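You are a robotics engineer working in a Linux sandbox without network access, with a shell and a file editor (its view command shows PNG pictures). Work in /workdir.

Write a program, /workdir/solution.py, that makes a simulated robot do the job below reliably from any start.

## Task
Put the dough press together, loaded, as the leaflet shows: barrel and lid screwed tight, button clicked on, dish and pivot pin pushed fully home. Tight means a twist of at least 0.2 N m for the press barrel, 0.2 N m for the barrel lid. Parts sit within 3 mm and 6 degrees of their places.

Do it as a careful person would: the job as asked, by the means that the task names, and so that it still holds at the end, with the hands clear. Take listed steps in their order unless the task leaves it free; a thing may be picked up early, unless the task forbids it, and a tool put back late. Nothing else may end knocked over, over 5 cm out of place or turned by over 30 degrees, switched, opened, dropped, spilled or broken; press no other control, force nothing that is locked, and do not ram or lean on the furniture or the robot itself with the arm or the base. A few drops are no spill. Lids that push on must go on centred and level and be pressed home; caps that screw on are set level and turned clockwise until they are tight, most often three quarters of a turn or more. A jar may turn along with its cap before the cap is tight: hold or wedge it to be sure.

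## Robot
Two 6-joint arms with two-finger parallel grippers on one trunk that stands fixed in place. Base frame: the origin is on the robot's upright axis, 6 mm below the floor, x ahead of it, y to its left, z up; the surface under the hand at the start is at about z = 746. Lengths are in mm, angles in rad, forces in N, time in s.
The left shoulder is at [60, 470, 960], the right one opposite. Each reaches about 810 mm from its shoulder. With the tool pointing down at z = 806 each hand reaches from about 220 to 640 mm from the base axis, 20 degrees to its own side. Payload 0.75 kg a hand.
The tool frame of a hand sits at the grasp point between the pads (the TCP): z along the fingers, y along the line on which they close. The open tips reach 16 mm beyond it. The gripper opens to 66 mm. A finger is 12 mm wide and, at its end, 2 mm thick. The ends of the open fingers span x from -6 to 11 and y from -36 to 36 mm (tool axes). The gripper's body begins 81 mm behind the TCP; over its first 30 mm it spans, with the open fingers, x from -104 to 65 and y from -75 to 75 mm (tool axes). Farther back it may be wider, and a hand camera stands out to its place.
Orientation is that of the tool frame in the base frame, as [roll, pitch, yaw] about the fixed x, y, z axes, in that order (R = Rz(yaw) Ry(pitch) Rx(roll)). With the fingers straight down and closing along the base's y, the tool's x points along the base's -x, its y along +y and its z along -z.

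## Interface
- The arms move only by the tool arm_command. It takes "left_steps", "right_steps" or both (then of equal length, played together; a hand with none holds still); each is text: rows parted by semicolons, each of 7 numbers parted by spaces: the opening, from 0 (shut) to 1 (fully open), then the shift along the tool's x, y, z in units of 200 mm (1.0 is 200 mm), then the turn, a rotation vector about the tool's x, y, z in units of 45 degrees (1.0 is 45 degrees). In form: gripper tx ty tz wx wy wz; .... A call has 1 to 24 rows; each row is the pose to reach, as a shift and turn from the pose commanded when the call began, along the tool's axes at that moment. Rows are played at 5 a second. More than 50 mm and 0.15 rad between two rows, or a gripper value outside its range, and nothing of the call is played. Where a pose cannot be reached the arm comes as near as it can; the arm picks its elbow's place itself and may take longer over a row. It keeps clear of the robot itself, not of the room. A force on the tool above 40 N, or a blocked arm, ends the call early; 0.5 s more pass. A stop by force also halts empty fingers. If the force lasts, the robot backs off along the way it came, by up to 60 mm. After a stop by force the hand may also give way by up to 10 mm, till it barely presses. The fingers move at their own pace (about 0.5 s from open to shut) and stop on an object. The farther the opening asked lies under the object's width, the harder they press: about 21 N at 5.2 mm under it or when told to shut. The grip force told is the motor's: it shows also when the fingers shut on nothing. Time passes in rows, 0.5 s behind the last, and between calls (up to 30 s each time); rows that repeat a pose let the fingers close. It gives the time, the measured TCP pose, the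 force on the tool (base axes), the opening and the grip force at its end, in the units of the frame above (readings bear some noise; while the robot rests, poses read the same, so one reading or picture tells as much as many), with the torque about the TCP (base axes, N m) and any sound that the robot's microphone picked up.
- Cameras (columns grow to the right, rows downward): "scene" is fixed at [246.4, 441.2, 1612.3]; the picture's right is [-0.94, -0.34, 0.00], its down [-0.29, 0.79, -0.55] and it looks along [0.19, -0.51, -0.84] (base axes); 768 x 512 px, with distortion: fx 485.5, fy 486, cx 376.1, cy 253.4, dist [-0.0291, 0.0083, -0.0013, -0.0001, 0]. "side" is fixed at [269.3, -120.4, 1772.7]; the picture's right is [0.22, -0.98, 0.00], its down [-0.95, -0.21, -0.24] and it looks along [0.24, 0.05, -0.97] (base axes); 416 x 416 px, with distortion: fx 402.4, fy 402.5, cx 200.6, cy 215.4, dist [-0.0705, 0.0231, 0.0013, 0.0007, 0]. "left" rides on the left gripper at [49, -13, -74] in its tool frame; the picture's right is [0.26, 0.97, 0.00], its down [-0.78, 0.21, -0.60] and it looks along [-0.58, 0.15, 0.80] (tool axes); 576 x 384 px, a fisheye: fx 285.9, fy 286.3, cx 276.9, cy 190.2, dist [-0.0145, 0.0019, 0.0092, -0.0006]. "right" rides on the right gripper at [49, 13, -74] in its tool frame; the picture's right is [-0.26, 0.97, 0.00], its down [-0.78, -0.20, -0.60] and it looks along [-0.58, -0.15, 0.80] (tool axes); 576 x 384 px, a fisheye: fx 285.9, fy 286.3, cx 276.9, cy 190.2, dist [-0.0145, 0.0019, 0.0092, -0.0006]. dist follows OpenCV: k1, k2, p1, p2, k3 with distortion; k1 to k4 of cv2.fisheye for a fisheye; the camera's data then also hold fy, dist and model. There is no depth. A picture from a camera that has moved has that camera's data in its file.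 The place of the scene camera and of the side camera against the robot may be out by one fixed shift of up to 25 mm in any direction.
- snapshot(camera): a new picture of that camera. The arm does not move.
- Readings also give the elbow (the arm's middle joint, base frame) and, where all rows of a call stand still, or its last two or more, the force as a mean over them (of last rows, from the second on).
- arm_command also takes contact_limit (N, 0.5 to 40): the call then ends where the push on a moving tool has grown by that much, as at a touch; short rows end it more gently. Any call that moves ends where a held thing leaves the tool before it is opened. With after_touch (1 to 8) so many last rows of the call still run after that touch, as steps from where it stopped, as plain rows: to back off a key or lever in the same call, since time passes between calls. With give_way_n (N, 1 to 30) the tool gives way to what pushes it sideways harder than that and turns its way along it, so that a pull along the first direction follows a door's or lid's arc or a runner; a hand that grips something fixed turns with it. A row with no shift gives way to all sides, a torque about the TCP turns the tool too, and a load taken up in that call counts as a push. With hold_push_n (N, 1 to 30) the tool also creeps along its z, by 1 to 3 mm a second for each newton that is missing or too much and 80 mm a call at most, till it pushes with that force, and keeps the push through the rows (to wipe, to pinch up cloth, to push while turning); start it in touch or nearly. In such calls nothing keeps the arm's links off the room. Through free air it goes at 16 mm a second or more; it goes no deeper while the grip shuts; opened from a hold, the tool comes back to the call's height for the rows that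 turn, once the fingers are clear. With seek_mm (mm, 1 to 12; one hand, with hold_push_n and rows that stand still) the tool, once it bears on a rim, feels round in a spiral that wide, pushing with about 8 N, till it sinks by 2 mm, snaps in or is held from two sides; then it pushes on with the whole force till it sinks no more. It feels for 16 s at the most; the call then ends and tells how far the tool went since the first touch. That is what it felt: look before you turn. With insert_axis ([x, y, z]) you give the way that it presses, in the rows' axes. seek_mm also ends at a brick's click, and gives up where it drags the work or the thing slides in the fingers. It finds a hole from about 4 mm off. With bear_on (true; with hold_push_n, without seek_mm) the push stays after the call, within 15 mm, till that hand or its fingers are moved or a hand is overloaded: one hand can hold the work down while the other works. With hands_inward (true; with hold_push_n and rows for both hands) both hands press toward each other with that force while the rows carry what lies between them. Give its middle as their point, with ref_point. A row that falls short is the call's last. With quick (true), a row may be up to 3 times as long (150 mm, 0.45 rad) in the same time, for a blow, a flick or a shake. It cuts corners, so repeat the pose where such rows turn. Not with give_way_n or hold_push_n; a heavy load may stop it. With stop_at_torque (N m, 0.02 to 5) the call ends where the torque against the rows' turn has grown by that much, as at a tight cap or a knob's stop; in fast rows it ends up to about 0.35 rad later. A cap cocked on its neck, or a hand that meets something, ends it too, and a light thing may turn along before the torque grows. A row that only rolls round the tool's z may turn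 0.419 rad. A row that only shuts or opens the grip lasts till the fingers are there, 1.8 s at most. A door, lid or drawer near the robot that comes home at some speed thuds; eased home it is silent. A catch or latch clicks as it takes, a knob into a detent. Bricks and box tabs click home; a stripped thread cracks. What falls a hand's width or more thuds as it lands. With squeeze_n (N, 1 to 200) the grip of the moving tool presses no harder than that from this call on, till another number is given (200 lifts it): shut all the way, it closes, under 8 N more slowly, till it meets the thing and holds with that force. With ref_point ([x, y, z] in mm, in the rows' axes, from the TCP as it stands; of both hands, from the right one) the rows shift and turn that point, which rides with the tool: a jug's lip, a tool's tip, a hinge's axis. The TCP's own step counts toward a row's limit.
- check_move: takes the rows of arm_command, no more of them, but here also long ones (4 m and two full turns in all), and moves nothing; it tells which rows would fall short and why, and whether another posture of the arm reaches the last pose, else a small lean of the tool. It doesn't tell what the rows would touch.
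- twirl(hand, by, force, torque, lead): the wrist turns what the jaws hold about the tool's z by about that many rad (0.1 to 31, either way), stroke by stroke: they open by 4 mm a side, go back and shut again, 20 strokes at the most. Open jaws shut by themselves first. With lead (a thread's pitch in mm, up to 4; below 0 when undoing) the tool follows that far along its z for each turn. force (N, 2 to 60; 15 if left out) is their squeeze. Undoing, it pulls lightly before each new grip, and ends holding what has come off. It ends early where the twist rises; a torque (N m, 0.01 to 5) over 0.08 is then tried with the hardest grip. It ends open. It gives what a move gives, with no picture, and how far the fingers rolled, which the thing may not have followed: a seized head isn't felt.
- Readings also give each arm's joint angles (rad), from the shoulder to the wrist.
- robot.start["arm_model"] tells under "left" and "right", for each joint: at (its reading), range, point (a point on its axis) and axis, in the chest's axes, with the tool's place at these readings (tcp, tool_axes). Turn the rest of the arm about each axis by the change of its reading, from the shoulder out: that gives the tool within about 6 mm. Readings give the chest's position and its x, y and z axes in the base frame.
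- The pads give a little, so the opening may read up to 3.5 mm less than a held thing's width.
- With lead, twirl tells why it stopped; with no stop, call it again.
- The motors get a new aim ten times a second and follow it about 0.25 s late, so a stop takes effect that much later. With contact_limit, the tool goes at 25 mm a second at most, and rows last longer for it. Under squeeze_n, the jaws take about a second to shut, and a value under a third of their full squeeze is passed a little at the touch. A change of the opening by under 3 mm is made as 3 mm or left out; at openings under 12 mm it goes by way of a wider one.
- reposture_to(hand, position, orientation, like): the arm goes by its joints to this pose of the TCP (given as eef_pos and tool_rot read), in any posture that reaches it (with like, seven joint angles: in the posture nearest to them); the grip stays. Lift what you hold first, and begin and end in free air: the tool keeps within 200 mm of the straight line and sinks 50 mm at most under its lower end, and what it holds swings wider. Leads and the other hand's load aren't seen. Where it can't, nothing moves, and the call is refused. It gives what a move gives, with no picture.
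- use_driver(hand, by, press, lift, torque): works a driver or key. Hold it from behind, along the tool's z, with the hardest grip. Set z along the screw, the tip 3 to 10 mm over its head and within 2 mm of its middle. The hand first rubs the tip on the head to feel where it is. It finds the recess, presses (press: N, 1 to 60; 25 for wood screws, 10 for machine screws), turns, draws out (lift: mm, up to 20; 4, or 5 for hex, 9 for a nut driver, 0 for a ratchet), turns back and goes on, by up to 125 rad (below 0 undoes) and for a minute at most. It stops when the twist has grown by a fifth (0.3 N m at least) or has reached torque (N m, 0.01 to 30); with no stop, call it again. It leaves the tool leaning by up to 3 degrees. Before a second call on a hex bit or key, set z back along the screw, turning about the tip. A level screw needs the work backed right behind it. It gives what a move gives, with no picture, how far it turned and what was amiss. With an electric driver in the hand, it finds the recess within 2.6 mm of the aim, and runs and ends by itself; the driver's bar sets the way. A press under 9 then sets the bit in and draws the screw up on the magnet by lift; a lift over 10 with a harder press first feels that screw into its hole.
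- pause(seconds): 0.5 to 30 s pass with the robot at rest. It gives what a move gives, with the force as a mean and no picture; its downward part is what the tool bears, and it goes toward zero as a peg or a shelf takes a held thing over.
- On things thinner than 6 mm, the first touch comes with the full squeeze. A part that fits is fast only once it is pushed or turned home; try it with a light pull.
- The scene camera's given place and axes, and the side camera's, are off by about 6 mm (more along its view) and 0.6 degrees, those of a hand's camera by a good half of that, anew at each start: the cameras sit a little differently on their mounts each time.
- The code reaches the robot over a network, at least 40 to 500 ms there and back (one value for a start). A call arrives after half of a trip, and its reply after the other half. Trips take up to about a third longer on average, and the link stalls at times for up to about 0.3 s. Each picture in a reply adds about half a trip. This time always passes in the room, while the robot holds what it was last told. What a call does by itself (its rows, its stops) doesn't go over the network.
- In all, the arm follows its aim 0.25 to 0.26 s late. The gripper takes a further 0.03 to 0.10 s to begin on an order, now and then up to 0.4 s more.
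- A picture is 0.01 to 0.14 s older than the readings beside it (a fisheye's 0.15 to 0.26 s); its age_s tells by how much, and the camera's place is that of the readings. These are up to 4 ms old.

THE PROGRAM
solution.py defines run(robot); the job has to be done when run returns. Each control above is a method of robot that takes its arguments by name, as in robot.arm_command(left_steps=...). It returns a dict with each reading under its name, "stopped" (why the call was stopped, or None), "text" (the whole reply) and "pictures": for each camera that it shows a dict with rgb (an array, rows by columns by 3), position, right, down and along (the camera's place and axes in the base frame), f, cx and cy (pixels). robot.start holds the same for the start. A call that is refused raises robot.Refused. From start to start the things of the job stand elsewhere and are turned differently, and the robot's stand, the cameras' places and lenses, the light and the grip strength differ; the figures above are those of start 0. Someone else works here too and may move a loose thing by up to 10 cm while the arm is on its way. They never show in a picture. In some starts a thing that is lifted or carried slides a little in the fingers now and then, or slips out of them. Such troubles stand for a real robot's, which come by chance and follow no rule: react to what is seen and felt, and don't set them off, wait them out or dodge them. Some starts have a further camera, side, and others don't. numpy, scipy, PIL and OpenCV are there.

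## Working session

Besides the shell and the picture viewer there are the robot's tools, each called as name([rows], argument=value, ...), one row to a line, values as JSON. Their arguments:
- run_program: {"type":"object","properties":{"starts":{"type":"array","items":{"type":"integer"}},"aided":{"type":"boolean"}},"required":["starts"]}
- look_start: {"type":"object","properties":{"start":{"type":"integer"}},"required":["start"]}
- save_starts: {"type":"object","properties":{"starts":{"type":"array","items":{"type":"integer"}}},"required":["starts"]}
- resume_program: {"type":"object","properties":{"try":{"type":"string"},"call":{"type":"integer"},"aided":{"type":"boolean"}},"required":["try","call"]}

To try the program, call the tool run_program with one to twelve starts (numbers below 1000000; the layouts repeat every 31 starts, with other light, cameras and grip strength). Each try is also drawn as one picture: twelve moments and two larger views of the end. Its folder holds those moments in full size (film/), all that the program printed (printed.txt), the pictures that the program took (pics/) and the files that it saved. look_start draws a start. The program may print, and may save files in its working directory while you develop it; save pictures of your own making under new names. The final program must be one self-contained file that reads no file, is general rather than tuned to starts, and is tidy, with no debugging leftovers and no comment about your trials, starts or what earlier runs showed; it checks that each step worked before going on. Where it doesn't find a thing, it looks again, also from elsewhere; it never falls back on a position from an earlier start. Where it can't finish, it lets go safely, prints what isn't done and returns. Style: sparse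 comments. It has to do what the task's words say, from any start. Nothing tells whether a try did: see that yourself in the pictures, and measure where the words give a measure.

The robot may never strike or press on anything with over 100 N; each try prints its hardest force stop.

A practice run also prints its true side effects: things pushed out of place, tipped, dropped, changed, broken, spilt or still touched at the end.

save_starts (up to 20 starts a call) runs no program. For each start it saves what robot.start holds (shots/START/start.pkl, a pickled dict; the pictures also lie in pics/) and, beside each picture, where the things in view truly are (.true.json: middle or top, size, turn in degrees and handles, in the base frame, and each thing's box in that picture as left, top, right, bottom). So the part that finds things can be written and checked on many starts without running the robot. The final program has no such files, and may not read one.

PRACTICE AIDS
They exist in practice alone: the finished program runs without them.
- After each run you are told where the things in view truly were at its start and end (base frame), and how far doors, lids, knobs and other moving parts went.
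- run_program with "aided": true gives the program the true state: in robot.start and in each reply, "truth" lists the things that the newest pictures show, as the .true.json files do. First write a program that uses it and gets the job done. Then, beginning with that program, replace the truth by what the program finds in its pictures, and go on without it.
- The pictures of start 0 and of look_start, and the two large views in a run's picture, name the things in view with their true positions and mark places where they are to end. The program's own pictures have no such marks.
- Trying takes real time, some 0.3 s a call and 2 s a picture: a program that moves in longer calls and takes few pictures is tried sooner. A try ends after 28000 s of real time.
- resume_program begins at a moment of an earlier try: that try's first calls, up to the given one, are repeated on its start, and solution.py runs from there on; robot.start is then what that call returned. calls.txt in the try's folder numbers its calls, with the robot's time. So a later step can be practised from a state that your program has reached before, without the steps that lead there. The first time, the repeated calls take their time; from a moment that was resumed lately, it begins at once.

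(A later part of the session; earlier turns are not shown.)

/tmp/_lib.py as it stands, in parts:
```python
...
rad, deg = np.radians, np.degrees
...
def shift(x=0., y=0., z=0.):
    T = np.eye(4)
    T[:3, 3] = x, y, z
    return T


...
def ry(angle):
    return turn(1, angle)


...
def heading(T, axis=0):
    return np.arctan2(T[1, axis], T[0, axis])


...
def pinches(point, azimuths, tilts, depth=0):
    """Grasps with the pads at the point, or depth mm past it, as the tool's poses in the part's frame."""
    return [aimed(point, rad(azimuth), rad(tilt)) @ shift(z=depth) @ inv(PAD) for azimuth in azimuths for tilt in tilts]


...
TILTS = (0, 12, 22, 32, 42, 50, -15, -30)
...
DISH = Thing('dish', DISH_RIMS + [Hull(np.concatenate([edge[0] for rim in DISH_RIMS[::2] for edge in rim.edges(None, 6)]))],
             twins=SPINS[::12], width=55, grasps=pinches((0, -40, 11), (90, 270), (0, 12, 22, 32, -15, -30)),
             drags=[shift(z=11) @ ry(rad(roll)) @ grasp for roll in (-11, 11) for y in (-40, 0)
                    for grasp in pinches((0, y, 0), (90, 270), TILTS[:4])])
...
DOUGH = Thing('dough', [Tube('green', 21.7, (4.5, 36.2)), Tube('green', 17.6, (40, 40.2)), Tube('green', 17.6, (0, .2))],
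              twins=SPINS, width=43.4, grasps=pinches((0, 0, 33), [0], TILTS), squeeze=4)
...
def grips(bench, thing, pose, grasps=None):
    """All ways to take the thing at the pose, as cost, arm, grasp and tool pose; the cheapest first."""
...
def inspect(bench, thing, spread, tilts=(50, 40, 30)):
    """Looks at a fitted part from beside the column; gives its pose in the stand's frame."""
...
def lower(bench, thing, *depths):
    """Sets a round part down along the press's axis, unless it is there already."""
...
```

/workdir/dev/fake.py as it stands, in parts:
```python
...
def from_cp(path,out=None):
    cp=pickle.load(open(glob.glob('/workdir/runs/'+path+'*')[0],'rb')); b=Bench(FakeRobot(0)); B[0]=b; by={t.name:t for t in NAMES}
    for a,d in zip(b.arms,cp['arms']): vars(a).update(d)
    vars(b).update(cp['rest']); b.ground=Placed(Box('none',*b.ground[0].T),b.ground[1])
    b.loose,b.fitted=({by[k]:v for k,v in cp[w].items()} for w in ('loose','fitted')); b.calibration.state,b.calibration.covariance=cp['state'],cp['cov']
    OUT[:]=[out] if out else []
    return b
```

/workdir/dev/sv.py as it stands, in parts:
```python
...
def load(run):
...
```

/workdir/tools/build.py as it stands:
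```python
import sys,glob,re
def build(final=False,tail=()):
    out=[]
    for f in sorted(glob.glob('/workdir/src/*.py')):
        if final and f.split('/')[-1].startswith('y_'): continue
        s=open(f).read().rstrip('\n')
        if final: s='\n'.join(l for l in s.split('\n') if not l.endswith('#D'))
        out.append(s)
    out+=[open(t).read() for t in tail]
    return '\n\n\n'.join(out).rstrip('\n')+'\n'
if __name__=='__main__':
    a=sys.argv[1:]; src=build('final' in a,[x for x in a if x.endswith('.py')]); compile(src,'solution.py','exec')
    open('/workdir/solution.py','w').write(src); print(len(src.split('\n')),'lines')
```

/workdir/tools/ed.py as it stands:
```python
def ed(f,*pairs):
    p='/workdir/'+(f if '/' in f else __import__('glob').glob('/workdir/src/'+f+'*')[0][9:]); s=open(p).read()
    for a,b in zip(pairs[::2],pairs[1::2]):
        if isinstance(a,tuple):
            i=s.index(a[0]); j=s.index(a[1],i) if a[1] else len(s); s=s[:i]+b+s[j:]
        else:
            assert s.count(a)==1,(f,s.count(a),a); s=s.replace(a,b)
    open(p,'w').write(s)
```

```bash
cd /workdir && cat src/c_hand.py && cat > /tmp/t.py <<'E'
import sys; sys.path.insert(0,'/workdir/dev')
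from fake import *
b=from_cp('061_start99/cp_*_place_stand')
p=b.loose[DISH]; print(deg(heading(p)), b.table)
for x in (250,240,230,220,210):
  p=p.copy(); p[:2,3]=x,270
  for roll in (0,6,11,16,22):
    for z in (11,13,15):
      G=[shift(z=z) @ ry(rad(r)) @ g for r in (-roll,roll) for y in (-40,0) for g in pinches((0,y,0),(90,270),TILTS[:4])]
      t=grips(b,DISH,p,G); print(x,roll,z,len(t),round(t[0][0],1) if t else '',end=' | ')
    print()
E
python3 /tmp/t.py
```

```text
# ---------------------------------------------------------------- the hand

# Cross-sections of a finger in the tool frame: z, x from, x to, y from, y to (y beyond its pad).
FINGER = np.array([(16, -1.1, 8.3, 0, 2.5), (-25, -15.7, 17, 3.8, 19.7), (-54, -27, 27, 7, 28), (-81, -27, 27, 7, 30)])
FINGER_EDGES = [((-1.8, .06, 14), (-23.9, 6.1, -48), (-1, 0, 0)), ((.8, -.13, 16), (6.4, -.13, 16), (0, 0, 1)),
                ((7.51, 4.67, -28), (10.04, 6.13, -41.5), (-1, 0, 0)), ((11.6, 6.47, -44.3), (17.9, 7.4, -51.1), (-1, 0, 0)),
                ((4, 7.52, -55.44), (16, 7.52, -55.44), (0, 0, 1)), ((9.17, 3.74, 13), (16.92, 19.66, -25), (1, 1, 0))]
PALM = [((-25, 30), (-75, 75), (-105, -81)), ((-110, -25), (-25, 25), (-145, -81)),
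        ((30, 65), (-28, 28), (-100, -70)), ((-33, 33), (-30, 30), (-220, -105))]
OPEN = 66.
PAD = shift(3.6, 0, 11)


def finger_sections(opening, side, heights):
    x0, x1, y0, y1 = (np.interp(-np.array(heights), -FINGER[:, 0], FINGER[:, i]) for i in range(1, 5))
    return np.concatenate([np.c_[x, side * (y + opening / 2), heights] for x in (x0, (x0 + x1) / 2, x1) for y in (y0, y1)])


def finger_edges(opening):
    return [Wire('dark', *((np.array(ends) + [0, opening / 2, 0]) * [1, side, 1]), np.array(away) * [1, side, 1])
            for *ends, away in FINGER_EDGES for side in (-1, 1)]


@functools.lru_cache(64)
def finger_solids(opening):
    return [Hull(finger_sections(opening, side, (16, -25, -54, -68))) for side in (-1, 1)]


def box_points(ends, pitch=20):
    grid = np.array(list(itertools.product(*(np.linspace(a, b, 2 + int((b - a) / pitch)) for a, b in ends))))
    return grid[((grid == grid.min(0)) | (grid == grid.max(0))).any(1)]


PALM_POINTS = np.concatenate([box_points(ends) for ends in PALM])


@functools.lru_cache(64)
def finger_points(opening, tips=True):
    heights = (16, 8, 0, -10, -22, -36, -52, -66)[0 if tips else 3:]
    return np.concatenate([finger_sections(opening, side, heights) for side in (-1, 1)])
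170.08086133073016 739.3718638094525
250 0 11 26 0.4 | 250 0 13 28 0.4 | 250 0 15 28 0.4 | 
250 6 11 23 0.2 | 250 6 13 26 0.2 | 250 6 15 26 0.2 | 
250 11 11 0  | 250 11 13 16 0.4 | 250 11 15 29 0.4 | 
250 16 11 0  | 250 16 13 0  | 250 16 15 8 0.7 | 
250 22 11 0  | 250 22 13 0  | 250 22 15 0  | 
240 0 11 2 2.3 | 240 0 13 4 1.5 | 240 0 15 6 1.4 | 
240 6 11 12 0.4 | 240 6 13 12 0.4 | 240 6 15 12 0.4 | 
240 11 11 0  | 240 11 13 13 0.4 | 240 11 15 22 0.4 | 
240 16 11 0  | 240 16 13 0  | 240 16 15 8 0.7 | 
240 22 11 0  | 240 22 13 0  | 240 22 15 0  | 
230 0 11 0  | 230 0 13 0  | 230 0 15 0  | 
230 6 11 0  | 230 6 13 2 1.6 | 230 6 15 2 1.3 | 
230 11 11 0  | 230 11 13 3 0.9 | 230 11 15 9 0.6 | 
230 16 11 0  | 230 16 13 0  | 230 16 15 6 0.9 | 
230 22 11 0  | 230 22 13 0  | 230 22 15 0  | 
220 0 11 0  | 220 0 13 0  | 220 0 15 0  | 
220 6 11 0  | 220 6 13 0  | 220 6 15 0  | 
220 11 11 0  | 220 11 13 0  | 220 11 15 1 1.8 | 
220 16 11 0  | 220 16 13 0  | 220 16 15 0  | 
220 22 11 0  | 220 22 13 0  | 220 22 15 0  | 
210 0 11 0  | 210 0 13 0  | 210 0 15 0  | 
210 6 11 0  | 210 6 13 0  | 210 6 15 0  | 
210 11 11 0  | 210 11 13 0  | 210 11 15 0  | 
210 16 11 0  | 210 16 13 0  | 210 16 15 0  | 
210 22 11 0  | 210 22 13 0  | 210 22 15 0  | 
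```

```bash
cd /workdir && python3 - <<'E'
import sys; sys.path.insert(0,'tools')
from ed import ed
ed('g_', "drags=[shift(z=11) @ ry(rad(roll)) @ grasp for roll in (-11, 11) for y in (-40, 0)", "drags=[shift(z=11 + abs(roll) / 5) @ ry(rad(roll)) @ grasp for roll in (-7, 7, -13, 13) for y in (-44, 0)")
E
python3 tools/build.py dev/t_run.py && T=dish V=1 python3 dev/shifted.py 308 334 363 368 414 416 429 439
```

```text
2384 lines
334 060_start91 dish [238. 295.] ok 2s
308 060_start91 dish [228. 261.] ok 2s
0 DRAW dish left [ 30.31 -17.5    0.  ] cost 0.96
0 FETCH dish left tilt -0.00 cost 0.67 seat 0.23 0.23
363 054_start47 dish [240. 251.] ok 2s
0 DRAW dish left [35.  0.  0.] cost 1.51
0 FETCH dish left tilt -0.00 cost 0.81 seat 0.23 0.23
368 061_start99 dish [230. 218.] ok 2s
0 DRAW dish left [60.62 35.    0.  ] cost 1.87
0 FETCH dish left tilt -0.00 cost 0.98 seat 0.45 0.04
416 060_start91 dish [226. 266.] ok 1s
0 DRAW dish left [35.  0.  0.] cost 1.06
0 FETCH dish left tilt 15.00 cost 2.89 seat 1.30 0.03
414 061_start99 dish [230. 229.] ok 2s
0 DRAW dish left [35.  0.  0.] cost 1.65
0 FETCH dish left tilt -0.00 cost 0.91 seat 0.23 0.23
429 054_start47 dish [241. 248.] ok 2s
0 DRAW dish left [60.62 35.    0.  ] cost 1.87
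0 FETCH dish left tilt -0.00 cost 0.98 seat 0.45 0.04
439 060_start85 dish [254. 173.] ok 3s
0 DRAW dish left [35.  0.  0.] cost 1.02
0 FETCH dish left tilt 15.00 cost 2.83 seat 1.30 0.03
0 DRAW dish left [35.  0.  0.] cost 0.84
0 ASIDE dish left -> [250.  -30.  748.5] cost 2.47
0 FETCH dish right tilt -0.00 cost 1.22 seat 0.03 0.03
0 of 8 failed
```

```bash
cd /workdir; for f in runs/04[35]*/out.txt runs/05[2456]*/out.txt runs/06*/out.txt; do grep -a -E "FETCH|ASIDE|held thing left" $f | grep -a -v STOP | grep -a -B1 TROUBLE | grep -a -v '^--' | paste - - | awk -v f=$f '{print f, $1,$2,$3,$NF}' | cut -c6-120; done; python3 - <<'E'
import json,glob,collections
c=collections.Counter()
for d in glob.glob('/workdir/shots/*'):
    T={}
    for f in glob.glob(d+'/pics/*.true.json'):
        j=json.load(open(f)); j=j if isinstance(j,list) else j.get('things',j)
        for t in j: T[t['name']]=t
    for k,t in T.items(): c[k,round(t.get('tilt',0)/10)*10]+=1
print(len(glob.glob('/workdir/shots/*')),sorted(c.items()))
E
```

```text
043_start15/out.txt 598 ASIDE lever lay_lever_in>fetch_lever>fetch>set_aside>pick>glide>follow>send
043_start21/out.txt 50 ASIDE barrel place_stand>set_aside>set_down>travel>follow>send
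045_start24/out.txt 338 FETCH lid screw_lid_on>lower>line_up>travel>follow>send
052_start28/out.txt 212 FETCH dish slide_dish_in>fetch>pick>glide>follow>send
052_start33/out.txt 50 ASIDE die place_stand>set_aside>pick>glide>follow>send
052_start33/out.txt 390 FETCH lid screw_lid_on>lower>fetch>pick>glide>follow>send
052_start40/out.txt 138 FETCH dish slide_dish_in>fetch>pick>glide>follow>send
054_start56/out.txt 65 ASIDE die place_stand>set_aside>pick>glide>follow>send
055_start62/out.txt 525 ASIDE lever lay_lever_in>fetch_lever>fetch>set_aside>pick>glide>follow>send
055_start62/out.txt 614 ASIDE lever lay_lever_in>fetch_lever>fetch>set_aside>pick>glide>follow>send
055_start62/out.txt 718 ASIDE lever lay_lever_in>fetch_lever>fetch>set_aside>pick>glide>follow>send
055_start65/out.txt 108 FETCH dish slide_dish_in>fetch>pick>glide>follow>send
055_start65/out.txt 229 FETCH die seat_die>lower>fetch>pick>glide>follow>send
055_start69/out.txt 67 ASIDE lid place_stand>set_aside>pick>glide>follow>send
055_start69/out.txt 561 FETCH lever lay_lever_in>fetch_lever>fetch>pick>glide>follow>send
056_start68/out.txt 90 ASIDE barrel place_stand>set_aside>pick>glide>follow>send
056_start68/out.txt 182 ASIDE plunger place_stand>set_aside>pick>glide>follow>send
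056_start68/out.txt 628 ASIDE lever lay_lever_in>fetch_lever>fetch>set_aside>pick>glide>follow>send
056_start72/out.txt 166 FETCH die seat_die>lower>line_up>travel>follow>send
056_start80/out.txt 367 FETCH lid screw_lid_on>lower>fetch>pick>glide>follow>send
056_start83/out.txt 299 ASIDE barrel screw_barrel_on>fetch>set_aside>set_down>travel>follow>send
060_start81/out.txt 358 FETCH plunger insert_plunger>lower>line_up>travel>follow>send
060_start86/out.txt 409 FETCH plunger insert_plunger>lower>fetch>pick>glide>follow>send
060_start86/out.txt 638 FETCH lever lay_lever_in>line_up>travel>follow>send
060_start88/out.txt 528 ASIDE lever lay_lever_in>fetch_lever>fetch>set_aside>pick>glide>follow>send
061_start102/out.txt 461 FETCH lever lay_lever_in>fetch_lever>fetch>pick>glide>follow>send
061_start96/out.txt 297 FETCH dough load_dough>lower>line_up>travel>follow>send
061_start97/out.txt 202 FETCH dish slide_dish_in>fetch>pick>glide>follow>send
061_start99/out.txt 95 ASIDE plunger place_stand>set_aside>pick>glide>follow>send
40 [(('barrel lid', 0), 40), (('blue tiffin tin', 0), 16), (('catch dish', 0), 40), (('dough press stand', 0), 40), (('dough roll', 0), 40), (('dough saucer', 0), 36), (('folded grey t-shirt', 0), 4), (('folded teal t-shirt', 0), 4), (('leaflet', 0), 7), (('noodle die', 0), 40), (('pin cradle', 0), 40), (('pink tray', 0), 12), (('pivot pin', 90), 40), (('plunger', 0), 40), (('press barrel', 90), 40), (('press lever', 0), 40), (('thrust button', 0), 40), (('tiffin lid', 0), 3)]
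```

```bash
cd /workdir && cat src/i_sight.py src/d_track.py
```

```text
# ---------------------------------------------------------------- measuring with the hand cameras

def holds_lever_flat(arm):
    return arm.held is LEVER and arm.width > LEVER.width + 1.3


class View:
    """A new picture from an arm's camera."""

    def __init__(self, bench, arm):
        self.bench, self.arm, self.q = bench, arm, arm.q
        self.picture = Picture(bench.robot.snapshot(camera=arm.side)['pictures'][arm.side])
        self.hand = [(finger_solids(arm.width), inv(arm.mount))]
        self.fits = []  #D
        LOG.append(('snap', arm.side, CALLS[0], dict(self.picture.data), arm.q, arm.width, arm.mount, self.camera, self.fits, dict(TRUTH)))  #D

    @property
    def camera(self):
        return self.arm.camera(self.q)

    def blockers(self, without):
        arm, back = self.arm, inv(self.camera)
        held = [(arm.held.shape, inv(arm.mount) @ arm.hold)] if arm.held not in (None, *without) else []
        return self.hand + held + [(thing.shape, back @ pose) for thing, pose in self.bench.poses(without).items()]

    def find(self, shape, pose, spread, basis=np.eye(4), without=(), wide=True):
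        """Fits the shape near a pose; the fit's world is where it was found."""
        guess = Guess(shape, inv(self.camera) @ pose, spread, basis, self.blockers(without))
        fit = search(self.picture, guess) if wide else Fit(self.picture, guess)
        fit.world = self.camera @ fit.pose
        self.fits.append(record(fit))  #D
        note('  fit', [t.name for t in without][:1], 'score', fit.score, 'n', fit.count, 'moved', fit.world[:3, 3] - pose[:3, 3], deg(untwist(fit.world @ inv(pose))[3:]))  #D
        return fit

    def find_press(self, spread, wide=True):
        """Fits the stand together with what is fitted to it."""
        return self.find(self.bench.press, self.bench.stand, spread, shift(20, 0, 60), [STAND, *{BARREL, LID} & set(self.bench.fitted)], wide)

    def find_held(self, play=.05):
        """Measures how the held thing sits in the fingers; it is taken to have slid only where that fits clearly better."""
        arm, shape, blockers = self.arm, self.arm.held.shape, self.blockers([self.arm.held])
        if arm.held is DOUGH:
            shape = placed(shape, np.diag([1, arm.width / DOUGH.width, 1, 1]))
        if holds_lever_flat(arm):
            shape = placed(shape, rx(np.pi / 2))
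        fit = Fit(self.picture, Guess(shape, inv(arm.mount) @ arm.hold, [.05] * 6, inv(arm.hold) @ PAD, blockers))
        slides = [(sunk, (6, .05, 6, .05, 12, .1)) for sunk in ((0, 14, 28) if arm.held is BARREL else [0])]
        for sunk, spread in [(0, (2.5, play, 2.5, play, 1, 1))] + slides:
            hold = moved(arm.mount @ fit.pose, -sunk * arm.tool()[2, :3])
            other = search(self.picture, Guess(shape, inv(arm.mount) @ hold, spread, inv(hold) @ PAD, blockers))
            MERITS.append((fit.merit, other.merit))  #D
            if other.merit > fit.merit + .04:
                fit = other
        change = untwist(inv(PAD) @ arm.mount @ fit.pose @ inv(arm.hold) @ PAD)  #D
        note('  held', arm.held.name, 'score', fit.score, fit.merit, 'n', fit.count, 'moved', change[:3], deg(change[3:]))  #D
        self.fits.append(record(fit))  #D
        if fit.score > .45:
            arm.hold = arm.mount @ fit.pose


def gazing(arm, point, azimuth, tilt, distance, roll=0.):
    """A tool pose from which the camera sees the point beyond the fingertips."""
    tool = aimed((0, 0, 0), arm.bearing(point) + rad(azimuth), rad(tilt), rad(roll))
    return frame(tool, point - place(tool @ arm.mount @ rx(rad(15)), UP * distance))


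def view_from(bench, arm, pose, room=20):
    """Takes a picture from the tool pose, if the arm can get there."""
    if arm.stuck_at(pose) or bench.clearance(arm, arm.solve(pose), OPEN, bench.poses(), floor=30) < room:
        return None
    arm.opening = OPEN
    try:
        bench.travel(arm, pose)
    except Blocked:
        return None
    except Stopped:
        arm.stops.append(pose)
        return None
    return View(bench, arm)


def views_of(bench, point, gazes, arms):
    for arm, gaze in itertools.product(arms, gazes):
        view = view_from(bench, arm, gazing(arm, point, *gaze))
        if view:
            yield view


STAND_GAZES = ((0, 45, 300, 0), (35, 40, 280, 0), (-35, 40, 280, 0), (0, 15, 330, 60), (0, 20, 330, -60),
               (20, 55, 280, -40), (-20, 55, 280, 40), (0, 30, 380, 30), (0, 40, 380, -30))


def measure_stand(bench, arms, count, spread=20):
    """Looks at the stand from several sides; this also calibrates the arm. Gives up after three misses."""
    taken = []
    for view in views_of(bench, place(bench.stand, (25, 0, 70)), STAND_GAZES, arms):
        fit = view.find_press(np.array([1, 1, 1, .25, .25, .4]) * (spread if sum(taken) < 2 else 6))
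        taken.append(fit.score > .55 and bench.calibration.update(view.arm, fit))
        note('  calibration', getattr(bench.calibration, 'surprise', 0.), view.arm.errors, bench.calibration.state[32:])  #D
        if sum(taken) == count or len(taken) - sum(taken) == 3:
            break
    return sum(taken) >= min(count, 3) and taken[-1]


def find_near(view, thing, pose, spread, wide=True):
    """Fits a thing that lies within some spreads of the pose."""
    shapes = {CRADLE: [CRADLE.shape + placed(PIN.shape, IN_CRADLE)], LEVER: [LEVER.shape, placed(LEVER.shape, rx(np.pi / 2))]}
    turning = 25 if thing is DIE else .1 if thing.spins_at(pose) else spread * min(2, 100 / thing.radius)
    fit = max((view.find(shape, pose, (spread, spread, 2, .4, .4, turning), frame(pose.T, 0), [thing] + [PIN] * (thing is CRADLE), wide)
               for shape in shapes.get(thing, [thing.shape])), key=lambda fit: fit.merit)
    fit.world = frame(rz(heading(fit.world @ inv(pose))) @ pose, fit.world[:3, 3])
    return fit
# ---------------------------------------------------------------- fitting shapes to pictures

def tint_of(name, colours):
    """How much the colours look like the tint; about 1 for a clear case."""
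    r, g, b = colours[..., 0], colours[..., 1], colours[..., 2]
    total = r + g + b + 24
    red = 4 * (r - g - .7 * abs(g - b)) / total
    if name == 'red':
        return red
    if name == 'steel':
        return -red
    if name == 'gold':
        return 5 * (r - b) / total - 1.6 * np.maximum(red, 0) - 5 * np.maximum(g - r, 0) / total
    if name == 'wood':
        return 4 * (r - b) / total
    if name == 'green':
        return (6 * g - 4 * r - 2 * b) / total
    if name == 'white':
        return 1.5 * np.log(total) - 2 * abs(r - b) / total
    if name == 'black':
        return -np.log(total) - 3 * abs(r - b) / total
    if name == 'dotted':
        (a, b), (_, c) = (np.gradient(slope) for slope in np.gradient(np.log(total)))
        return .5 * np.log(cv2.GaussianBlur(np.maximum(a + c - 1.5 * np.hypot(a - c, 2 * b), 0), (0, 0), 2) + .002)
    return -np.log(total)


class Picture:
    def __init__(self, data):
        self.data, self.size = data, np.array(data['rgb'].shape[1::-1])
        self.image = cv2.GaussianBlur(data['rgb'].astype(np.float32), (0, 0), .6)
        u, _, v = np.linalg.svd(np.c_[data['right'], data['down'], data['along']])
        self.pose = frame(u @ v, data['position'])
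        self.focal, self.tints = data['f'], {}

    def project(self, points):
        """Pixels of points given in the camera's frame."""
        x, y, z, k = points[..., 0], points[..., 1], points[..., 2], self.data.get('dist', [0] * 5)
        if self.data.get('model') == 'fisheye':
            r = np.hypot(x, y) + 1e-9
            angle = np.minimum(np.arctan2(r, z), 1.6)
            s = angle ** 2
            scale = angle * (1 + s * (k[0] + s * (k[1] + s * (k[2] + s * k[3])))) / r
            a, b = x * scale, y * scale
        else:
            x, y = x / np.maximum(z, 1), y / np.maximum(z, 1)
            s = np.minimum(x * x + y * y, 2)
            scale = 1 + s * (k[0] + s * (k[1] + s * k[4]))
            a = x * scale + 2 * k[2] * x * y + k[3] * (s + 2 * x * x)
            b = y * scale + 2 * k[3] * x * y + k[2] * (s + 2 * y * y)
        return np.stack([self.focal * a + self.data['cx'], self.data.get('fy', self.focal) * b + self.data['cy']], -1)

    def inside(self, pixels, margin=4):
        within = ((pixels > margin) & (pixels < self.size - 1 - margin)).all(-1)
        if self.data.get('model') == 'fisheye':
            within &= norm(pixels - [self.data['cx'], self.data['cy']], axis=-1) < 1.03 * self.focal - margin
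        return within

    def colours(self, pixels):
        pixels = pixels.astype(np.float32)
        return cv2.remap(self.image, pixels[..., 0], pixels[..., 1], cv2.INTER_CUBIC, borderMode=cv2.BORDER_REPLICATE)

    def tint(self, name):
        if name not in self.tints:
            self.tints[name] = tint_of(name, self.image)
        return self.tints[name]

    def agreement(self, pixels, normals, kinds, reach):
        """For many outlines at once: how well the picture changes across each, judged reach pixels to either side."""
        total, worth = np.zeros(len(pixels)), 0
        for kind in set(kinds):
            rows, tint = kinds == kind, self.tint(kind)
            aside = normals[rows] * (min(reach, 1.8) if kind == 'hole' else reach)
            inner, outer = (cv2.remap(tint, (pixels[:, rows] + side * aside).astype(np.float32), None, cv2.INTER_LINEAR,
                                      borderMode=cv2.BORDER_REPLICATE) for side in (-1, 1))
            change, weight = inner - outer, {'crease': .25, 'grey': .6}.get(kind, 1)
            change = abs(change) if weight < 1 else change
            total += weight * (np.maximum(change, -.1) / (abs(change) + .25) * self.inside(pixels[:, rows])).sum(1)
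            worth += weight * rows.sum()
        return total / worth


def hidden(points, blockers, margin=-.8, tints=''):
    """Which points lie behind a blocker, or before one of their own tint; all in the camera's frame."""
    met = np.concatenate([np.full((1, len(points)), 99.)]
                         + [hits(shape, inv(pose)[:3, 3], points @ pose[:3, :3], margin) for shape, pose in blockers])
    nearest = np.array(['none'] + [solid.tint for shape, _ in blockers for solid in shape])[met.argmin(0)]
    return (met.min(0) < 1 - 3 / norm(points, axis=1)) | (nearest == tints)


class Outline:
    """The visible edge points of a shape at a pose in the camera's frame."""

    def __init__(self, picture, shape, pose, blockers=(), step=None):
        eye = inv(pose)[:3, 3]
        step = step or np.clip(norm(eye) / 60, 1.5, 3.1)
        found = [(*edge, np.full(len(edge[0]), i)) for i, solid in enumerate(shape) for edge in solid.edges(eye, step)]
        points, along, away, owner = (np.concatenate(column) for column in zip(*found))
        rays = points - eye
        reach = norm(rays, axis=1)
        outward = unit(np.cross(rays, along))
        outward *= np.where((outward * away).sum(1) < 0, -1, 1)[:, None]
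        tints = np.array([solid.tint for solid in shape] + ['none'])
        aside = outward * reach[:, None] * .004
        outer, inner = hits(shape, eye, rays + aside), hits(shape, eye, rays - aside)
        beyond = tints[np.where(np.isfinite(outer.min(0)), outer.argmin(0), -1)]
        alike = beyond == tints[owner]
        seam = alike & (outer.argmin(0) != inner.argmin(0))
        seam &= np.maximum(abs(outer.min(0) - 1), abs(inner.min(0) - 1)) * reach < 4
        pixels = picture.project(place(pose, points))
        tangent = picture.project(place(pose, points + along)) - pixels
        normal = unit(tangent[:, ::-1] * [1, -1])
        normal *= np.sign(((picture.project(place(pose, points + outward)) - pixels) * normal).sum(1))[:, None]
        keep = ~seam & (hits(shape, eye, rays, .35).min(0) > 1 - 1.2 / reach)
        keep &= norm(tangent, axis=1) > .12 * picture.focal / reach
        whole = keep.sum()
        keep &= picture.inside(pixels) & ~hidden(place(pose, points), blockers, tints=np.where(beyond == 'none', tints[owner], ''))
        self.share, self.keep = keep.sum() / max(whole, 1), keep
        self.points, self.pixels, self.normal = points[keep], pixels[keep], normal[keep]
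        self.kind, self.owner = np.where(alike, 'crease', tints[owner])[keep], owner[keep]

    def evidence(self, picture, reach):
        """Offsets along each normal, with the contrast and the edge's plausibility there."""
        offsets = np.arange(-reach - 2, reach + 2.1, .5)
        line = self.pixels[:, None] + self.normal[:, None] * offsets[None, :, None]
        tangent = (self.normal[:, ::-1] * [1, -1])[:, None] * np.where(self.kind == 'hole', .4, 1)[:, None, None]
        profile = sum(picture.colours(line + tangent * k) for k in (-1, 0, 1)) / 3
        contrast = norm(profile[:, 5:-3] - profile[:, 3:-5], axis=2)
        weight = contrast / (contrast + 8)
        for kind in set(self.kind):
            rows = self.kind == kind
            if kind in ('crease', 'grey'):
                weight[rows] *= .5
            else:
                tint = tint_of(kind, profile[rows])
                weight[rows] *= np.clip((tint[:, :-8] - tint[:, 8:]) / .4, 0, 1)
        return offsets[4:-4], contrast, weight

    def candidates(self, picture, reach):
        offsets, contrast, weight = self.evidence(picture, reach)
        a, b, c = contrast[:, :-2], contrast[:, 1:-1], contrast[:, 2:]
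        where = offsets[1:-1] + .25 * (a - c) / np.minimum(a - 2 * b + c, -1e-6)
        weight = np.where((b > a) & (b >= c) & (b > 2.5), weight[:, 1:-1], 0)
        best = np.argsort(-weight, axis=1)[:, :3]
        return np.take_along_axis(where, best, 1), np.take_along_axis(weight, best, 1)


FINE = ((6, 2.5), (4, 1.2), (3, .8))


class Guess:
    """A shape's likely pose in the camera's frame, with its spread (mm, degrees) about a basis fixed in the shape."""

    def __init__(self, shape, pose, spread, basis=np.eye(4), blockers=()):
        self.shape, self.pose, self.basis, self.blockers = shape, pose, basis, blockers
        self.spread = np.array(spread, float) * [1, 1, 1, 1.75, 1.75, 1.75]

    def moved(self, pose, amount):
        return pose @ self.basis @ twist(amount * TWIST_UNITS) @ inv(self.basis)


class Fit:
    """Moves a shape till its edges lie on the picture's.

    info weighs a twist of the result; score is the share of edge points that found their edge.
    """

    def __init__(self, picture, guess, start=None, stages=FINE):
        prior = np.diag(1 / guess.spread ** 2)
        self.pose, self.info = guess.pose if start is None else start, prior * 0
        self.score = self.merit = self.count = 0
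        for reach, width in stages:
            self.outline = line = Outline(picture, guess.shape, self.pose, guess.blockers)
            if len(line.points) < 12:
                return
            where, weight = line.candidates(picture, reach)
            rows = np.arange(len(where))

            def offset(T):
                return ((picture.project(place(T, line.points)) - line.pixels) * line.normal).sum(1)

            slope = np.array([offset(guess.moved(self.pose, d * .01)) * 100 for d in np.eye(6)]).T
            for _ in range(5):
                miss = where - offset(self.pose)[:, None]
                trust = weight / (1 + (miss / width) ** 2) ** 2
                self.miss, self.trust = miss[rows, trust.argmax(1)], trust.max(1)
                self.info = slope.T @ (slope * self.trust[:, None]) / width ** 2
                drift = untwist(inv(guess.pose @ guess.basis) @ self.pose @ guess.basis) / TWIST_UNITS
                pull = slope.T @ (self.trust * self.miss) / width ** 2 - prior @ drift
                self.pose = guess.moved(self.pose, np.linalg.solve(self.info + prior, pull))
        good = (abs(self.miss) < 1.2) & (self.trust > .08)
        worth = np.where(line.kind == 'crease', .3, 1)
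        self.count, self.score = good.sum(), good @ worth / worth.sum()
        self.merit = (worth * np.sqrt(self.trust)).sum() / (worth.sum() + 10)


def search(picture, guess, tries=1500):
    """Draws poses from the guess, narrows in on those whose outline suits the picture, and fits the best."""
    random, leaders, width, best = np.random.default_rng(0), np.zeros((1, 6)), 1.2 * guess.spread, guess.pose
    for stage in range(5):
        line = Outline(picture, guess.shape, best, guess.blockers)
        if len(line.points) < 12:
            break
        some = random.permutation(len(line.points))[:160]
        amounts = leaders[random.integers(len(leaders), size=tries)] + random.normal(size=(tries, 6)) * width
        amounts[:len(leaders)] = leaders
        turns = Rotation.from_rotvec(amounts[:, 3:] / 100).as_matrix()
        points = place(inv(guess.basis), line.points[some]) @ turns.transpose(0, 2, 1) + amounts[:, None, :3]
        pixels = picture.project(place(guess.pose @ guess.basis, points).astype(np.float32))
        scale = picture.focal / norm(best[:3, 3]) * norm(np.r_[width[:3], width[3:] / 100 * points.std((0, 1)).max()])
        scores = picture.agreement(pixels, line.normal[some], line.kind[some], np.clip(scale / 5, 1.3, 9))
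        scores -= .002 * ((amounts / guess.spread) ** 2).sum(1)
        order = np.argsort(-scores)
        leaders, ranked = amounts[order[:25]], pixels[order[:25]]
        best, width, tries = guess.moved(guess.pose, leaders[0]), width * .45, 700
        if scale < 2.5:
            break
    starts = [best]
    if stage:
        apart = np.flatnonzero(norm(ranked - ranked[0], axis=2).mean(1) > 2.5)
        starts += [guess.moved(guess.pose, leaders[i]) for i in apart[:1]]
    return max((Fit(picture, guess, start) for start in starts), key=lambda fit: fit.merit)
```

```bash
cd /workdir && python3 - <<'E'
import sys; sys.path.insert(0,'tools')
from ed import ed
ed('k_', "    lower(bench, DOUGH, 41, 48, 4.5)\n", "    lower(bench, DOUGH, 41, 48, 4.5)\n    inspect(bench, DOUGH, (2, 2, 3, 1, 1, .1), (-5, 6, 16))\n")
E
python3 tools/build.py dev/t_run.py && python3 dev/plan_all.py 9; cat src/a_math.py src/f_calibration.py src/l_stand.py
```

```text
2385 lines
9 ok 6+17s sim 701 [368 -24 -98] S S . dis(l-0 0.1) die(l-22 0.3) <bar bar(l45 0.8) ~bar bar(l-135 0.8) dou(l-12 0.2) plu(l-12 0.2) lid(r-12 0.2) but(l-22 0.2) lev(r15 0.5) pin(r-12 0.3)
"""Assemble the dough press: dish, die, barrel, dough, plunger, lid, button, lever, pin.

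Lengths are in mm. Poses are 4 x 4 matrices in the base frame. The stand serves as the
calibration target for the arms, and every part is measured in the hand before it is fitted.
"""
import contextlib
import copy
import functools
import heapq
import itertools

import cv2
import numpy as np
from numpy.linalg import inv, norm
from scipy.signal import fftconvolve
from scipy.spatial import ConvexHull
from scipy.spatial.transform import Rotation

rad, deg = np.radians, np.degrees
UP = np.array([0., 0., 1.])
TWIST_UNITS = np.array([1, 1, 1, .01, .01, .01])


class Trouble(Exception):
    """A step did not work out."""


class Blocked(Trouble):
    """There is no free way."""


class Stopped(Trouble):
    """The robot ended a move early."""


def first(option):
    return option[0]


def shift(x=0., y=0., z=0.):
    T = np.eye(4)
    T[:3, 3] = x, y, z
    return T


def turn(axis, angle):
    T = np.zeros(np.shape(angle) + (4, 4))
    i, j, sine = (axis + 1) % 3, (axis + 2) % 3, np.sin(angle)
    T[..., axis, axis] = T[..., 3, 3] = 1
    T[..., i, i] = T[..., j, j] = np.cos(angle)
    T[..., j, i], T[..., i, j] = sine, -sine
    return T


def rx(angle):
    return turn(0, angle)


def ry(angle):
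    return turn(1, angle)


def rz(angle):
    return turn(2, angle)


def frame(R, p):
    T = np.eye(4)
    T[:3, :3] = R[:3, :3]
    T[:3, 3] = p
    return T


def moved(poses, by):
    """The poses, shifted along the base's axes."""
    return poses + (np.asarray(by, float) @ np.eye(3, 4))[..., None] * np.eye(4)[3]


def twist(v):
    """The pose for a shift v[:3] and a rotation vector v[3:]."""
    return frame(cv2.Rodrigues(np.array(v[3:6], float))[0], v[:3])


def untwist(T):
    return np.r_[T[:3, 3], Rotation.from_matrix(T[:3, :3]).as_rotvec()]


def place(T, points):
    return np.asarray(points, float) @ T[:3, :3].T + T[:3, 3]


def unit(v):
    return v / (norm(v, axis=-1, keepdims=True) + 1e-12)


def wrap(angle, period=2 * np.pi):
    return (angle + period / 2) % period - period / 2


def heading(T, axis=0):
    return np.arctan2(T[1, axis], T[0, axis])


def between(A, B, t):
    spin = untwist(B @ inv(A))[3:]
    return frame(twist(np.r_[0, 0, 0, spin * t]) @ A, A[:3, 3] * (1 - t) + B[:3, 3] * t)


def lean(a, b):
    return np.arccos(np.clip(unit(a) @ unit(b), -1, 1))


def swing(a, b):
    """The shortest rotation that takes direction a to direction b."""
    return twist(np.r_[0, 0, 0, unit(np.cross(a, b + np.array([1e-7, 0, 0]))) * lean(a, b)])
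# ---------------------------------------------------------------- calibration

def find_mount(arm, picture):
    """Places the hand camera against the fingers, whose edges show in its picture."""
    guess = Guess(finger_edges(arm.width), inv(arm.mount), (3, 3, 3, 1, 1, 1))
    fit = Fit(picture, guess, stages=((45, 30), (30, 15), (22, 11), (12, 5)) + FINE)
    if fit.score > .6:
        arm.mount = inv(fit.pose)
    return fit.score > .6


class Calibration:
    """A Kalman filter over both arms' errors and the stand's x, y, z and heading."""

    def __init__(self, arms, stand):
        one_arm = np.r_[2, 2, 2, 5, 5, 5, .1, .2, 1.5, 1.5, 1.5, 1, 1.5, .4, .4, .4]
        self.arms, self.state = arms, np.r_[np.zeros(32), stand[:3, 3], 100 * heading(stand)]
        self.covariance = np.diag(np.r_[one_arm, one_arm, 25, 25, 15, 10] ** 2)

    def stand(self, state=None):
        x, y, z, yaw = (self.state if state is None else state)[32:]
        return shift(x, y, z) @ rz(yaw / 100)

    def disturb(self, spread, turn, motion=np.eye(4)):
        moved = motion @ self.stand()
        self.state[[32, 33, 35]] = moved[0, 3], moved[1, 3], 100 * heading(moved)
        self.covariance[[32, 33, 35], [32, 33, 35]] += spread ** 2, spread ** 2, (100 * turn) ** 2

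    def update(self, arm, fit):
        """Takes in the stand's pose as the arm's camera sees it now, unless that is far too unlikely."""
        own = np.arange(16) + 16 * self.arms.index(arm)
        used, seen = np.r_[own, 32:36], inv(fit.pose)
        eye = shift(*seen[:3, 3])

        def miss(state):
            return untwist(seen @ inv(arm.tool(errors=state[own]) @ arm.mount) @ self.stand(state)) / TWIST_UNITS

        carry = np.array([untwist(eye @ twist(d * TWIST_UNITS * .01) @ inv(eye)) * 100 / TWIST_UNITS for d in np.eye(6)]).T
        noise = 6 * inv(fit.info + np.eye(6) * 1e-4) + carry @ np.diag([.6, .6, .6, .15, .15, .15]) ** 2 @ carry.T
        state = self.state
        for _ in range(3):
            here, slope = miss(state), np.zeros((6, 36))
            for i in used:
                slope[:, i] = (miss(state + np.eye(36)[i] * .01) - here) * 100
            weight = inv(slope @ self.covariance @ slope.T + noise)
            surprise = slope @ (state - self.state) - here
            gain = self.covariance @ slope.T @ weight
            state = self.state + gain @ surprise
        self.surprise = surprise @ weight @ surprise  #D
        if surprise @ weight @ surprise > 150:
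            return False
        self.state, self.covariance = state, (np.eye(36) - gain @ slope) @ self.covariance
        for i, each in enumerate(self.arms):
            each.errors = state[16 * i:16 * i + 16]
        return True
# ---------------------------------------------------------------- bringing the stand within reach of both hands
# It is too heavy to lift: shut fingers tow it by its ring, or turn it by a push near a corner.

WORK_PLACE, LEEWAY = np.array([390., 35., -66.]), np.array([35., 70., 36.])
BALANCE, FOOT_SPREAD = np.array([33., -3, 0]), 80.
FOOTPRINT = Box('none', (-60, 105), (-75, 65), (-999, 999))
CORNERS = np.array(list(itertools.product((-60, 105), (-75, 65), [0], [1])))
# Points on the base's sides, and the inward direction there.
PUSH_POINTS = [((x, y, 8), (0, -np.sign(y), 0)) for x in (-44, 89) for y in (-75, 65)]
PUSH_POINTS += [((x, y, 8), (-np.sign(x), 0, 0)) for x in (-60, 105) for y in (-59, 49)]


class Stroke:
    """The stand's poses during one push, with the fingertips' place at each."""

    def __init__(self, poses, tips):
        self.poses, self.tips = np.concatenate([poses[:1], poses]), tips
        self.checks, self.arm, self.attitude = np.linspace(0, len(poses), 5).astype(int), None, None

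    def zones(self):
        return [(STAND, pose) for pose in self.poses[::-2]] + [(FINGERS, tool) for tool in moved(self.attitude, self.tips[::3])]

    def gaps(self, points):
        """How far each point lies from the stand before the stroke, and at the least from stand and fingers during it."""
        gaps = FOOTPRINT.gap((points - self.poses[self.checks, None, :3, 3]) @ self.poses[self.checks, :3, :3])
        return gaps[0], np.minimum(gaps, norm(points[:, :2] - self.tips[self.checks, None, :2], axis=-1) - 16).min(0)

    def choose_hand(self, bench):
        """Chooses the arm and the tool's attitude that suit the stroke best, and gives their cost."""
        options, ends, ways = [], self.tips[[0, -1]], unit(self.tips[[1, -1]] - self.tips[[0, -2]])
        for arm in bench.arms:
            attitudes = rz(arm.bearing(ends[0])) @ PUSHING
            costs = strain(arm, moved(attitudes, np.r_[self.tips[::-4], ends[:1], ends + UP * HOVER][:, None])).max(0)
            costs += 12 * np.maximum(.2 - attitudes[:, :3, 2] @ ways.T, 0).max(1) ** 2 + 20 * np.maximum(.9 + attitudes[:, 2, 2], 0)
            options += [(cost, arm, attitude) for cost, attitude in zip(costs, attitudes) if cost < 9]
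        for cost, self.arm, self.attitude in sorted(options, key=first):
            if self.misses(bench, bench.loose):
                return cost
        return np.inf

    def misses(self, bench, obstacles):
        return all(bench.clearance(self.arm, self.arm.solve(moved(self.attitude, self.tips[i])), 0,
                                   {**obstacles, STAND: self.poses[i], COLUMN: self.poses[i]}, [STAND]) > 11 for i in self.checks)


PUSHING = np.array([aimed((0, 0, 0), *rad(angles)) @ shift(-3.6, 0, -16)
                    for angles in itertools.product(range(-88, 89, 22), (2, 14, 24, 34, 45), (0, -45, 45))])


def tow(stand, goal):
    step, lever = np.r_[goal - stand[:2, 3], 0], -stand[:3, :3] @ BALANCE
    shares, askew = np.linspace(0, 1, 2 + int(norm(step) / 8)), np.angle(complex(*step[:2]) / complex(*lever[:2]))
    fading = np.exp(-shares * norm(step) * norm(lever) / (FOOT_SPREAD ** 2 + lever @ lever))
    poses = moved(stand @ rz(askew - 2 * np.arctan(np.tan(askew / 2) * fading)), np.outer(shares, step))
    return Stroke(poses, np.r_[poses[:, :3, 3], poses[-1:, :3, 3] + 9 * unit(step)] + 49 * UP)


def shove(stand, point, inward, angle):
    leverage = np.cross(point - BALANCE, inward)[2]
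    centre = shift(*BALANCE + np.cross(UP, inward) * FOOT_SPREAD ** 2 / leverage)
    poses = stand @ centre @ rz(np.sign(leverage) * np.linspace(0, angle, 2 + int(angle / .05))) @ inv(centre)
    return Stroke(poses, np.r_[[place(stand, point - 18 * inward)], poses[:, :3] @ np.r_[point - 4 * inward, 1]])


def strokes_from(stand):
    goals = [WORK_PLACE[:2] + offset for offset in itertools.product((-20, 0, 20, 50), (-50, -20, 10, 40, 70))]
    goals += list(stand[:2, 3] + circle(8, 45)[:, :2])
    return ([tow(stand, goal) for goal in goals if norm(goal - stand[:2, 3]) > 15]
            + [shove(stand, *np.array(push, float), rad(angle)) for push in PUSH_POINTS for angle in (18, 35, 55)])


def misplacement(stand):
    x, y, yaw = np.r_[stand[:2, 3], deg(heading(stand))] - WORK_PLACE
    return abs(np.array([x, y, wrap(yaw, 360)])) / LEEWAY


def can_pass_on(bench, thing):
    """Whether there is a spot on the table where both arms can take the thing."""
    return any(len({grip[1] for grip in grips(bench, thing, spot)}) == 2 for spot in free_spots(bench, thing, [], MIDWAY)[:40])


def work_cost(bench, poses):
    """How awkward the assembly would be with the stand as it is supposed to be."""
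    bench.fitted, cost = {}, screwing(bench, 165)[0]
    for thing, seat in SEATS.items():
        if thing in (DISH, DOUGH, LEVER, PIN) and cost < np.inf:
            seated, least = seating(bench, thing)
            nearer = min(bench.arms, key=lambda arm: norm(arm.shoulder - poses[thing][:3, 3]))
            workable = any(seated(nearer, grasp)[0] < 3 for grasp in thing.grasps) or can_pass_on(bench, thing)
            detour = least + (2.5 if workable else 20)
            cost += min((price / 4 + min(seated(arm, grasp)[0], detour) for price, arm, grasp, _ in grips(bench, thing, poses[thing])),
                        default=np.inf if thing in HOLDERS else detour)
        bench.fitted[thing] = seat
    return cost


def plan_strokes(bench, fixed):
    """A best-first search for strokes that end with the stand well placed; each comes with the things in its way."""
    points = [place(pose, thing.points) for thing, pose in bench.loose.items()]
    things, firsts, points = list(bench.loose), np.cumsum([0] + [len(each) for each in points[:-1]]), np.concatenate(points)
    movable, queue, order, visited = [thing for thing in things if thing not in fixed], [], itertools.count(), set()

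    def add(cost, plan, stage):
        off = misplacement(plan[-1][0].poses[-1] if plan else bench.stand)
        guess = min(off[:2] @ off[:2], 2.5 + .2 * norm(off[:2])) + min(off[2] ** 2, 2.6 * off[2])
        if cost < np.inf:
            heapq.heappush(queue, (cost + guess, next(order), cost, plan, stage))

    add(0, [], 'reached')
    while queue and len(visited) < 250:
        _, _, cost, plan, stage = heapq.heappop(queue)
        stand = plan[-1][0].poses[-1] if plan else bench.stand
        supposed, cell = bench.supposing(stand, movable), tuple(np.r_[stand[:2, 3] / 18, heading(stand) / .2].round())
        if stage == 'done':
            note('PLAN', cost, len(visited), *[('tow' if s.tips[0][2] > bench.table + 30 else 'shove', *np.r_[s.poses[-1][:2, 3], deg(heading(s.poses[-1]))].round().astype(int).tolist(), *[t.name for t in near]) for s, near in plan])  #D
            return plan
        if stage == 'final':
            lane = min(footprint_gap(LANE, stand, place(bench.loose[thing], thing.points)).min() for thing in fixed)
            add(cost + (max(work_cost(supposed, bench.loose) - 3.5, 0) / 2 if lane > 8 else np.inf), plan, 'done')
        elif stage == 'proposed' and cell not in visited:
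            add(cost + plan[-1][0].choose_hand(supposed) / 2, plan, 'reached')
        elif cell not in visited:
            visited.add(cell)
            if misplacement(stand).max() < 1.4:
                add(cost, plan, 'final')
            cleared = [thing for _, near in plan for thing in near]
            for stroke in strokes_from(stand):
                before, during = (np.minimum.reduceat(gaps, firsts) for gaps in stroke.gaps(points))
                near = {thing: gap for thing, was, gap in zip(things, before, during) if gap < min(20, was - 2)}
                price = sum(.4 * (thing not in cleared) if thing in movable else (20 - gap) / 4 + 20 * (gap < 5) for thing, gap in near.items())
                overhang = bench.ground.gap(CORNERS @ stroke.poses[:, :3].transpose(0, 2, 1)).max(1)
                price += max(overhang.max() - max(overhang[0], 8), 0) / 4
                add(cost + 1.8 + price, plan + [(stroke, [thing for thing in near if thing in movable])], 'proposed')
    raise Blocked('no way to move the stand')


def make_stroke(bench, stroke):
    arm, attitude = stroke.arm, stroke.attitude
    note('hand', arm.side, attitude[:3, 2])  #D
    arm.opening = OPEN / 2
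    bench.travel(arm, moved(attitude, stroke.tips[0] + UP * HOVER))
    tools, lead = moved(attitude, place(sight(bench, arm) @ inv(stroke.poses[0]), stroke.tips)), np.zeros(3)
    arm.opening = 0
    arm.glide(shift(z=25) @ tools[0], 5, .6)
    arm.glide(tools[0], 6)
    tell(STAND)  #D
    try:
        for part in np.array_split(tools[1:], 1 + len(tools) // 4):
            miss = arm.glide(moved(part[-1], lead), 6) + lead
            lead = np.clip(lead - .6 * miss, [-15, -15, -14], 15)
            note('pushed', miss, lead); tell(STAND)  #D
            if norm(miss) > 28:
                break
    finally:
        done = norm(tools[:, :3, 3] - arm.tool()[:3, 3], axis=1).argmin()
        bench.calibration.disturb(15, .3, stroke.poses[done] @ inv(stroke.poses[0]))
        arm.relax()
        back = moved(arm.tool(), 4 * unit(stroke.tips[-2] - stroke.tips[-1]))
        arm.haven = shift(z=HOVER) @ back
        arm.glide(back)
        arm.glide(arm.haven, 12, .3)
    note('EXPECTED', stroke.poses[-1][:2, 3], deg(heading(stroke.poses[-1]))); tell(STAND)  #D
    if not measure_stand(bench, [arm, arm.partner], 1):
        raise Trouble('the stand is not where it was put')


def place_stand(bench):
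    stuck, cramped = [], False
    for _ in range(20):
        fixed = [thing for thing in bench.loose if thing not in MOVABLE] + stuck
        plan = plan_strokes(bench, fixed)
        goal = plan[-1][0].poses[-1] if plan else bench.stand
        zones = [zone for stroke, _ in plan for zone in stroke.zones()] + [(LANE, goal)]
        if not plan:
            break
        stroke, near = plan[0]
        try:
            for thing, pose in bench.poses([STAND, *fixed]).items():
                if thing in near or not stroke.misses(bench, {thing: pose}):
                    set_aside(bench, thing, stroke.zones() if cramped else zones, pose[:2, 3])
        except Blocked:
            if thing not in bench.loose:
                raise
            stuck, cramped = stuck + [thing] * cramped, True
            continue
        make_stroke(bench, stroke)
        stuck, cramped = [], False
    else:
        raise Trouble('the stand does not come to its place')
    for thing, pose in bench.poses([STAND, DISH, *fixed]).items():
        if footprint_gap(LANE, goal, place(pose, thing.points)).min() < 12:
            set_aside(bench, thing, zones, pose[:2, 3])
    for arm in bench.arms:
        measure_stand(bench, [arm], 3, 6)
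```

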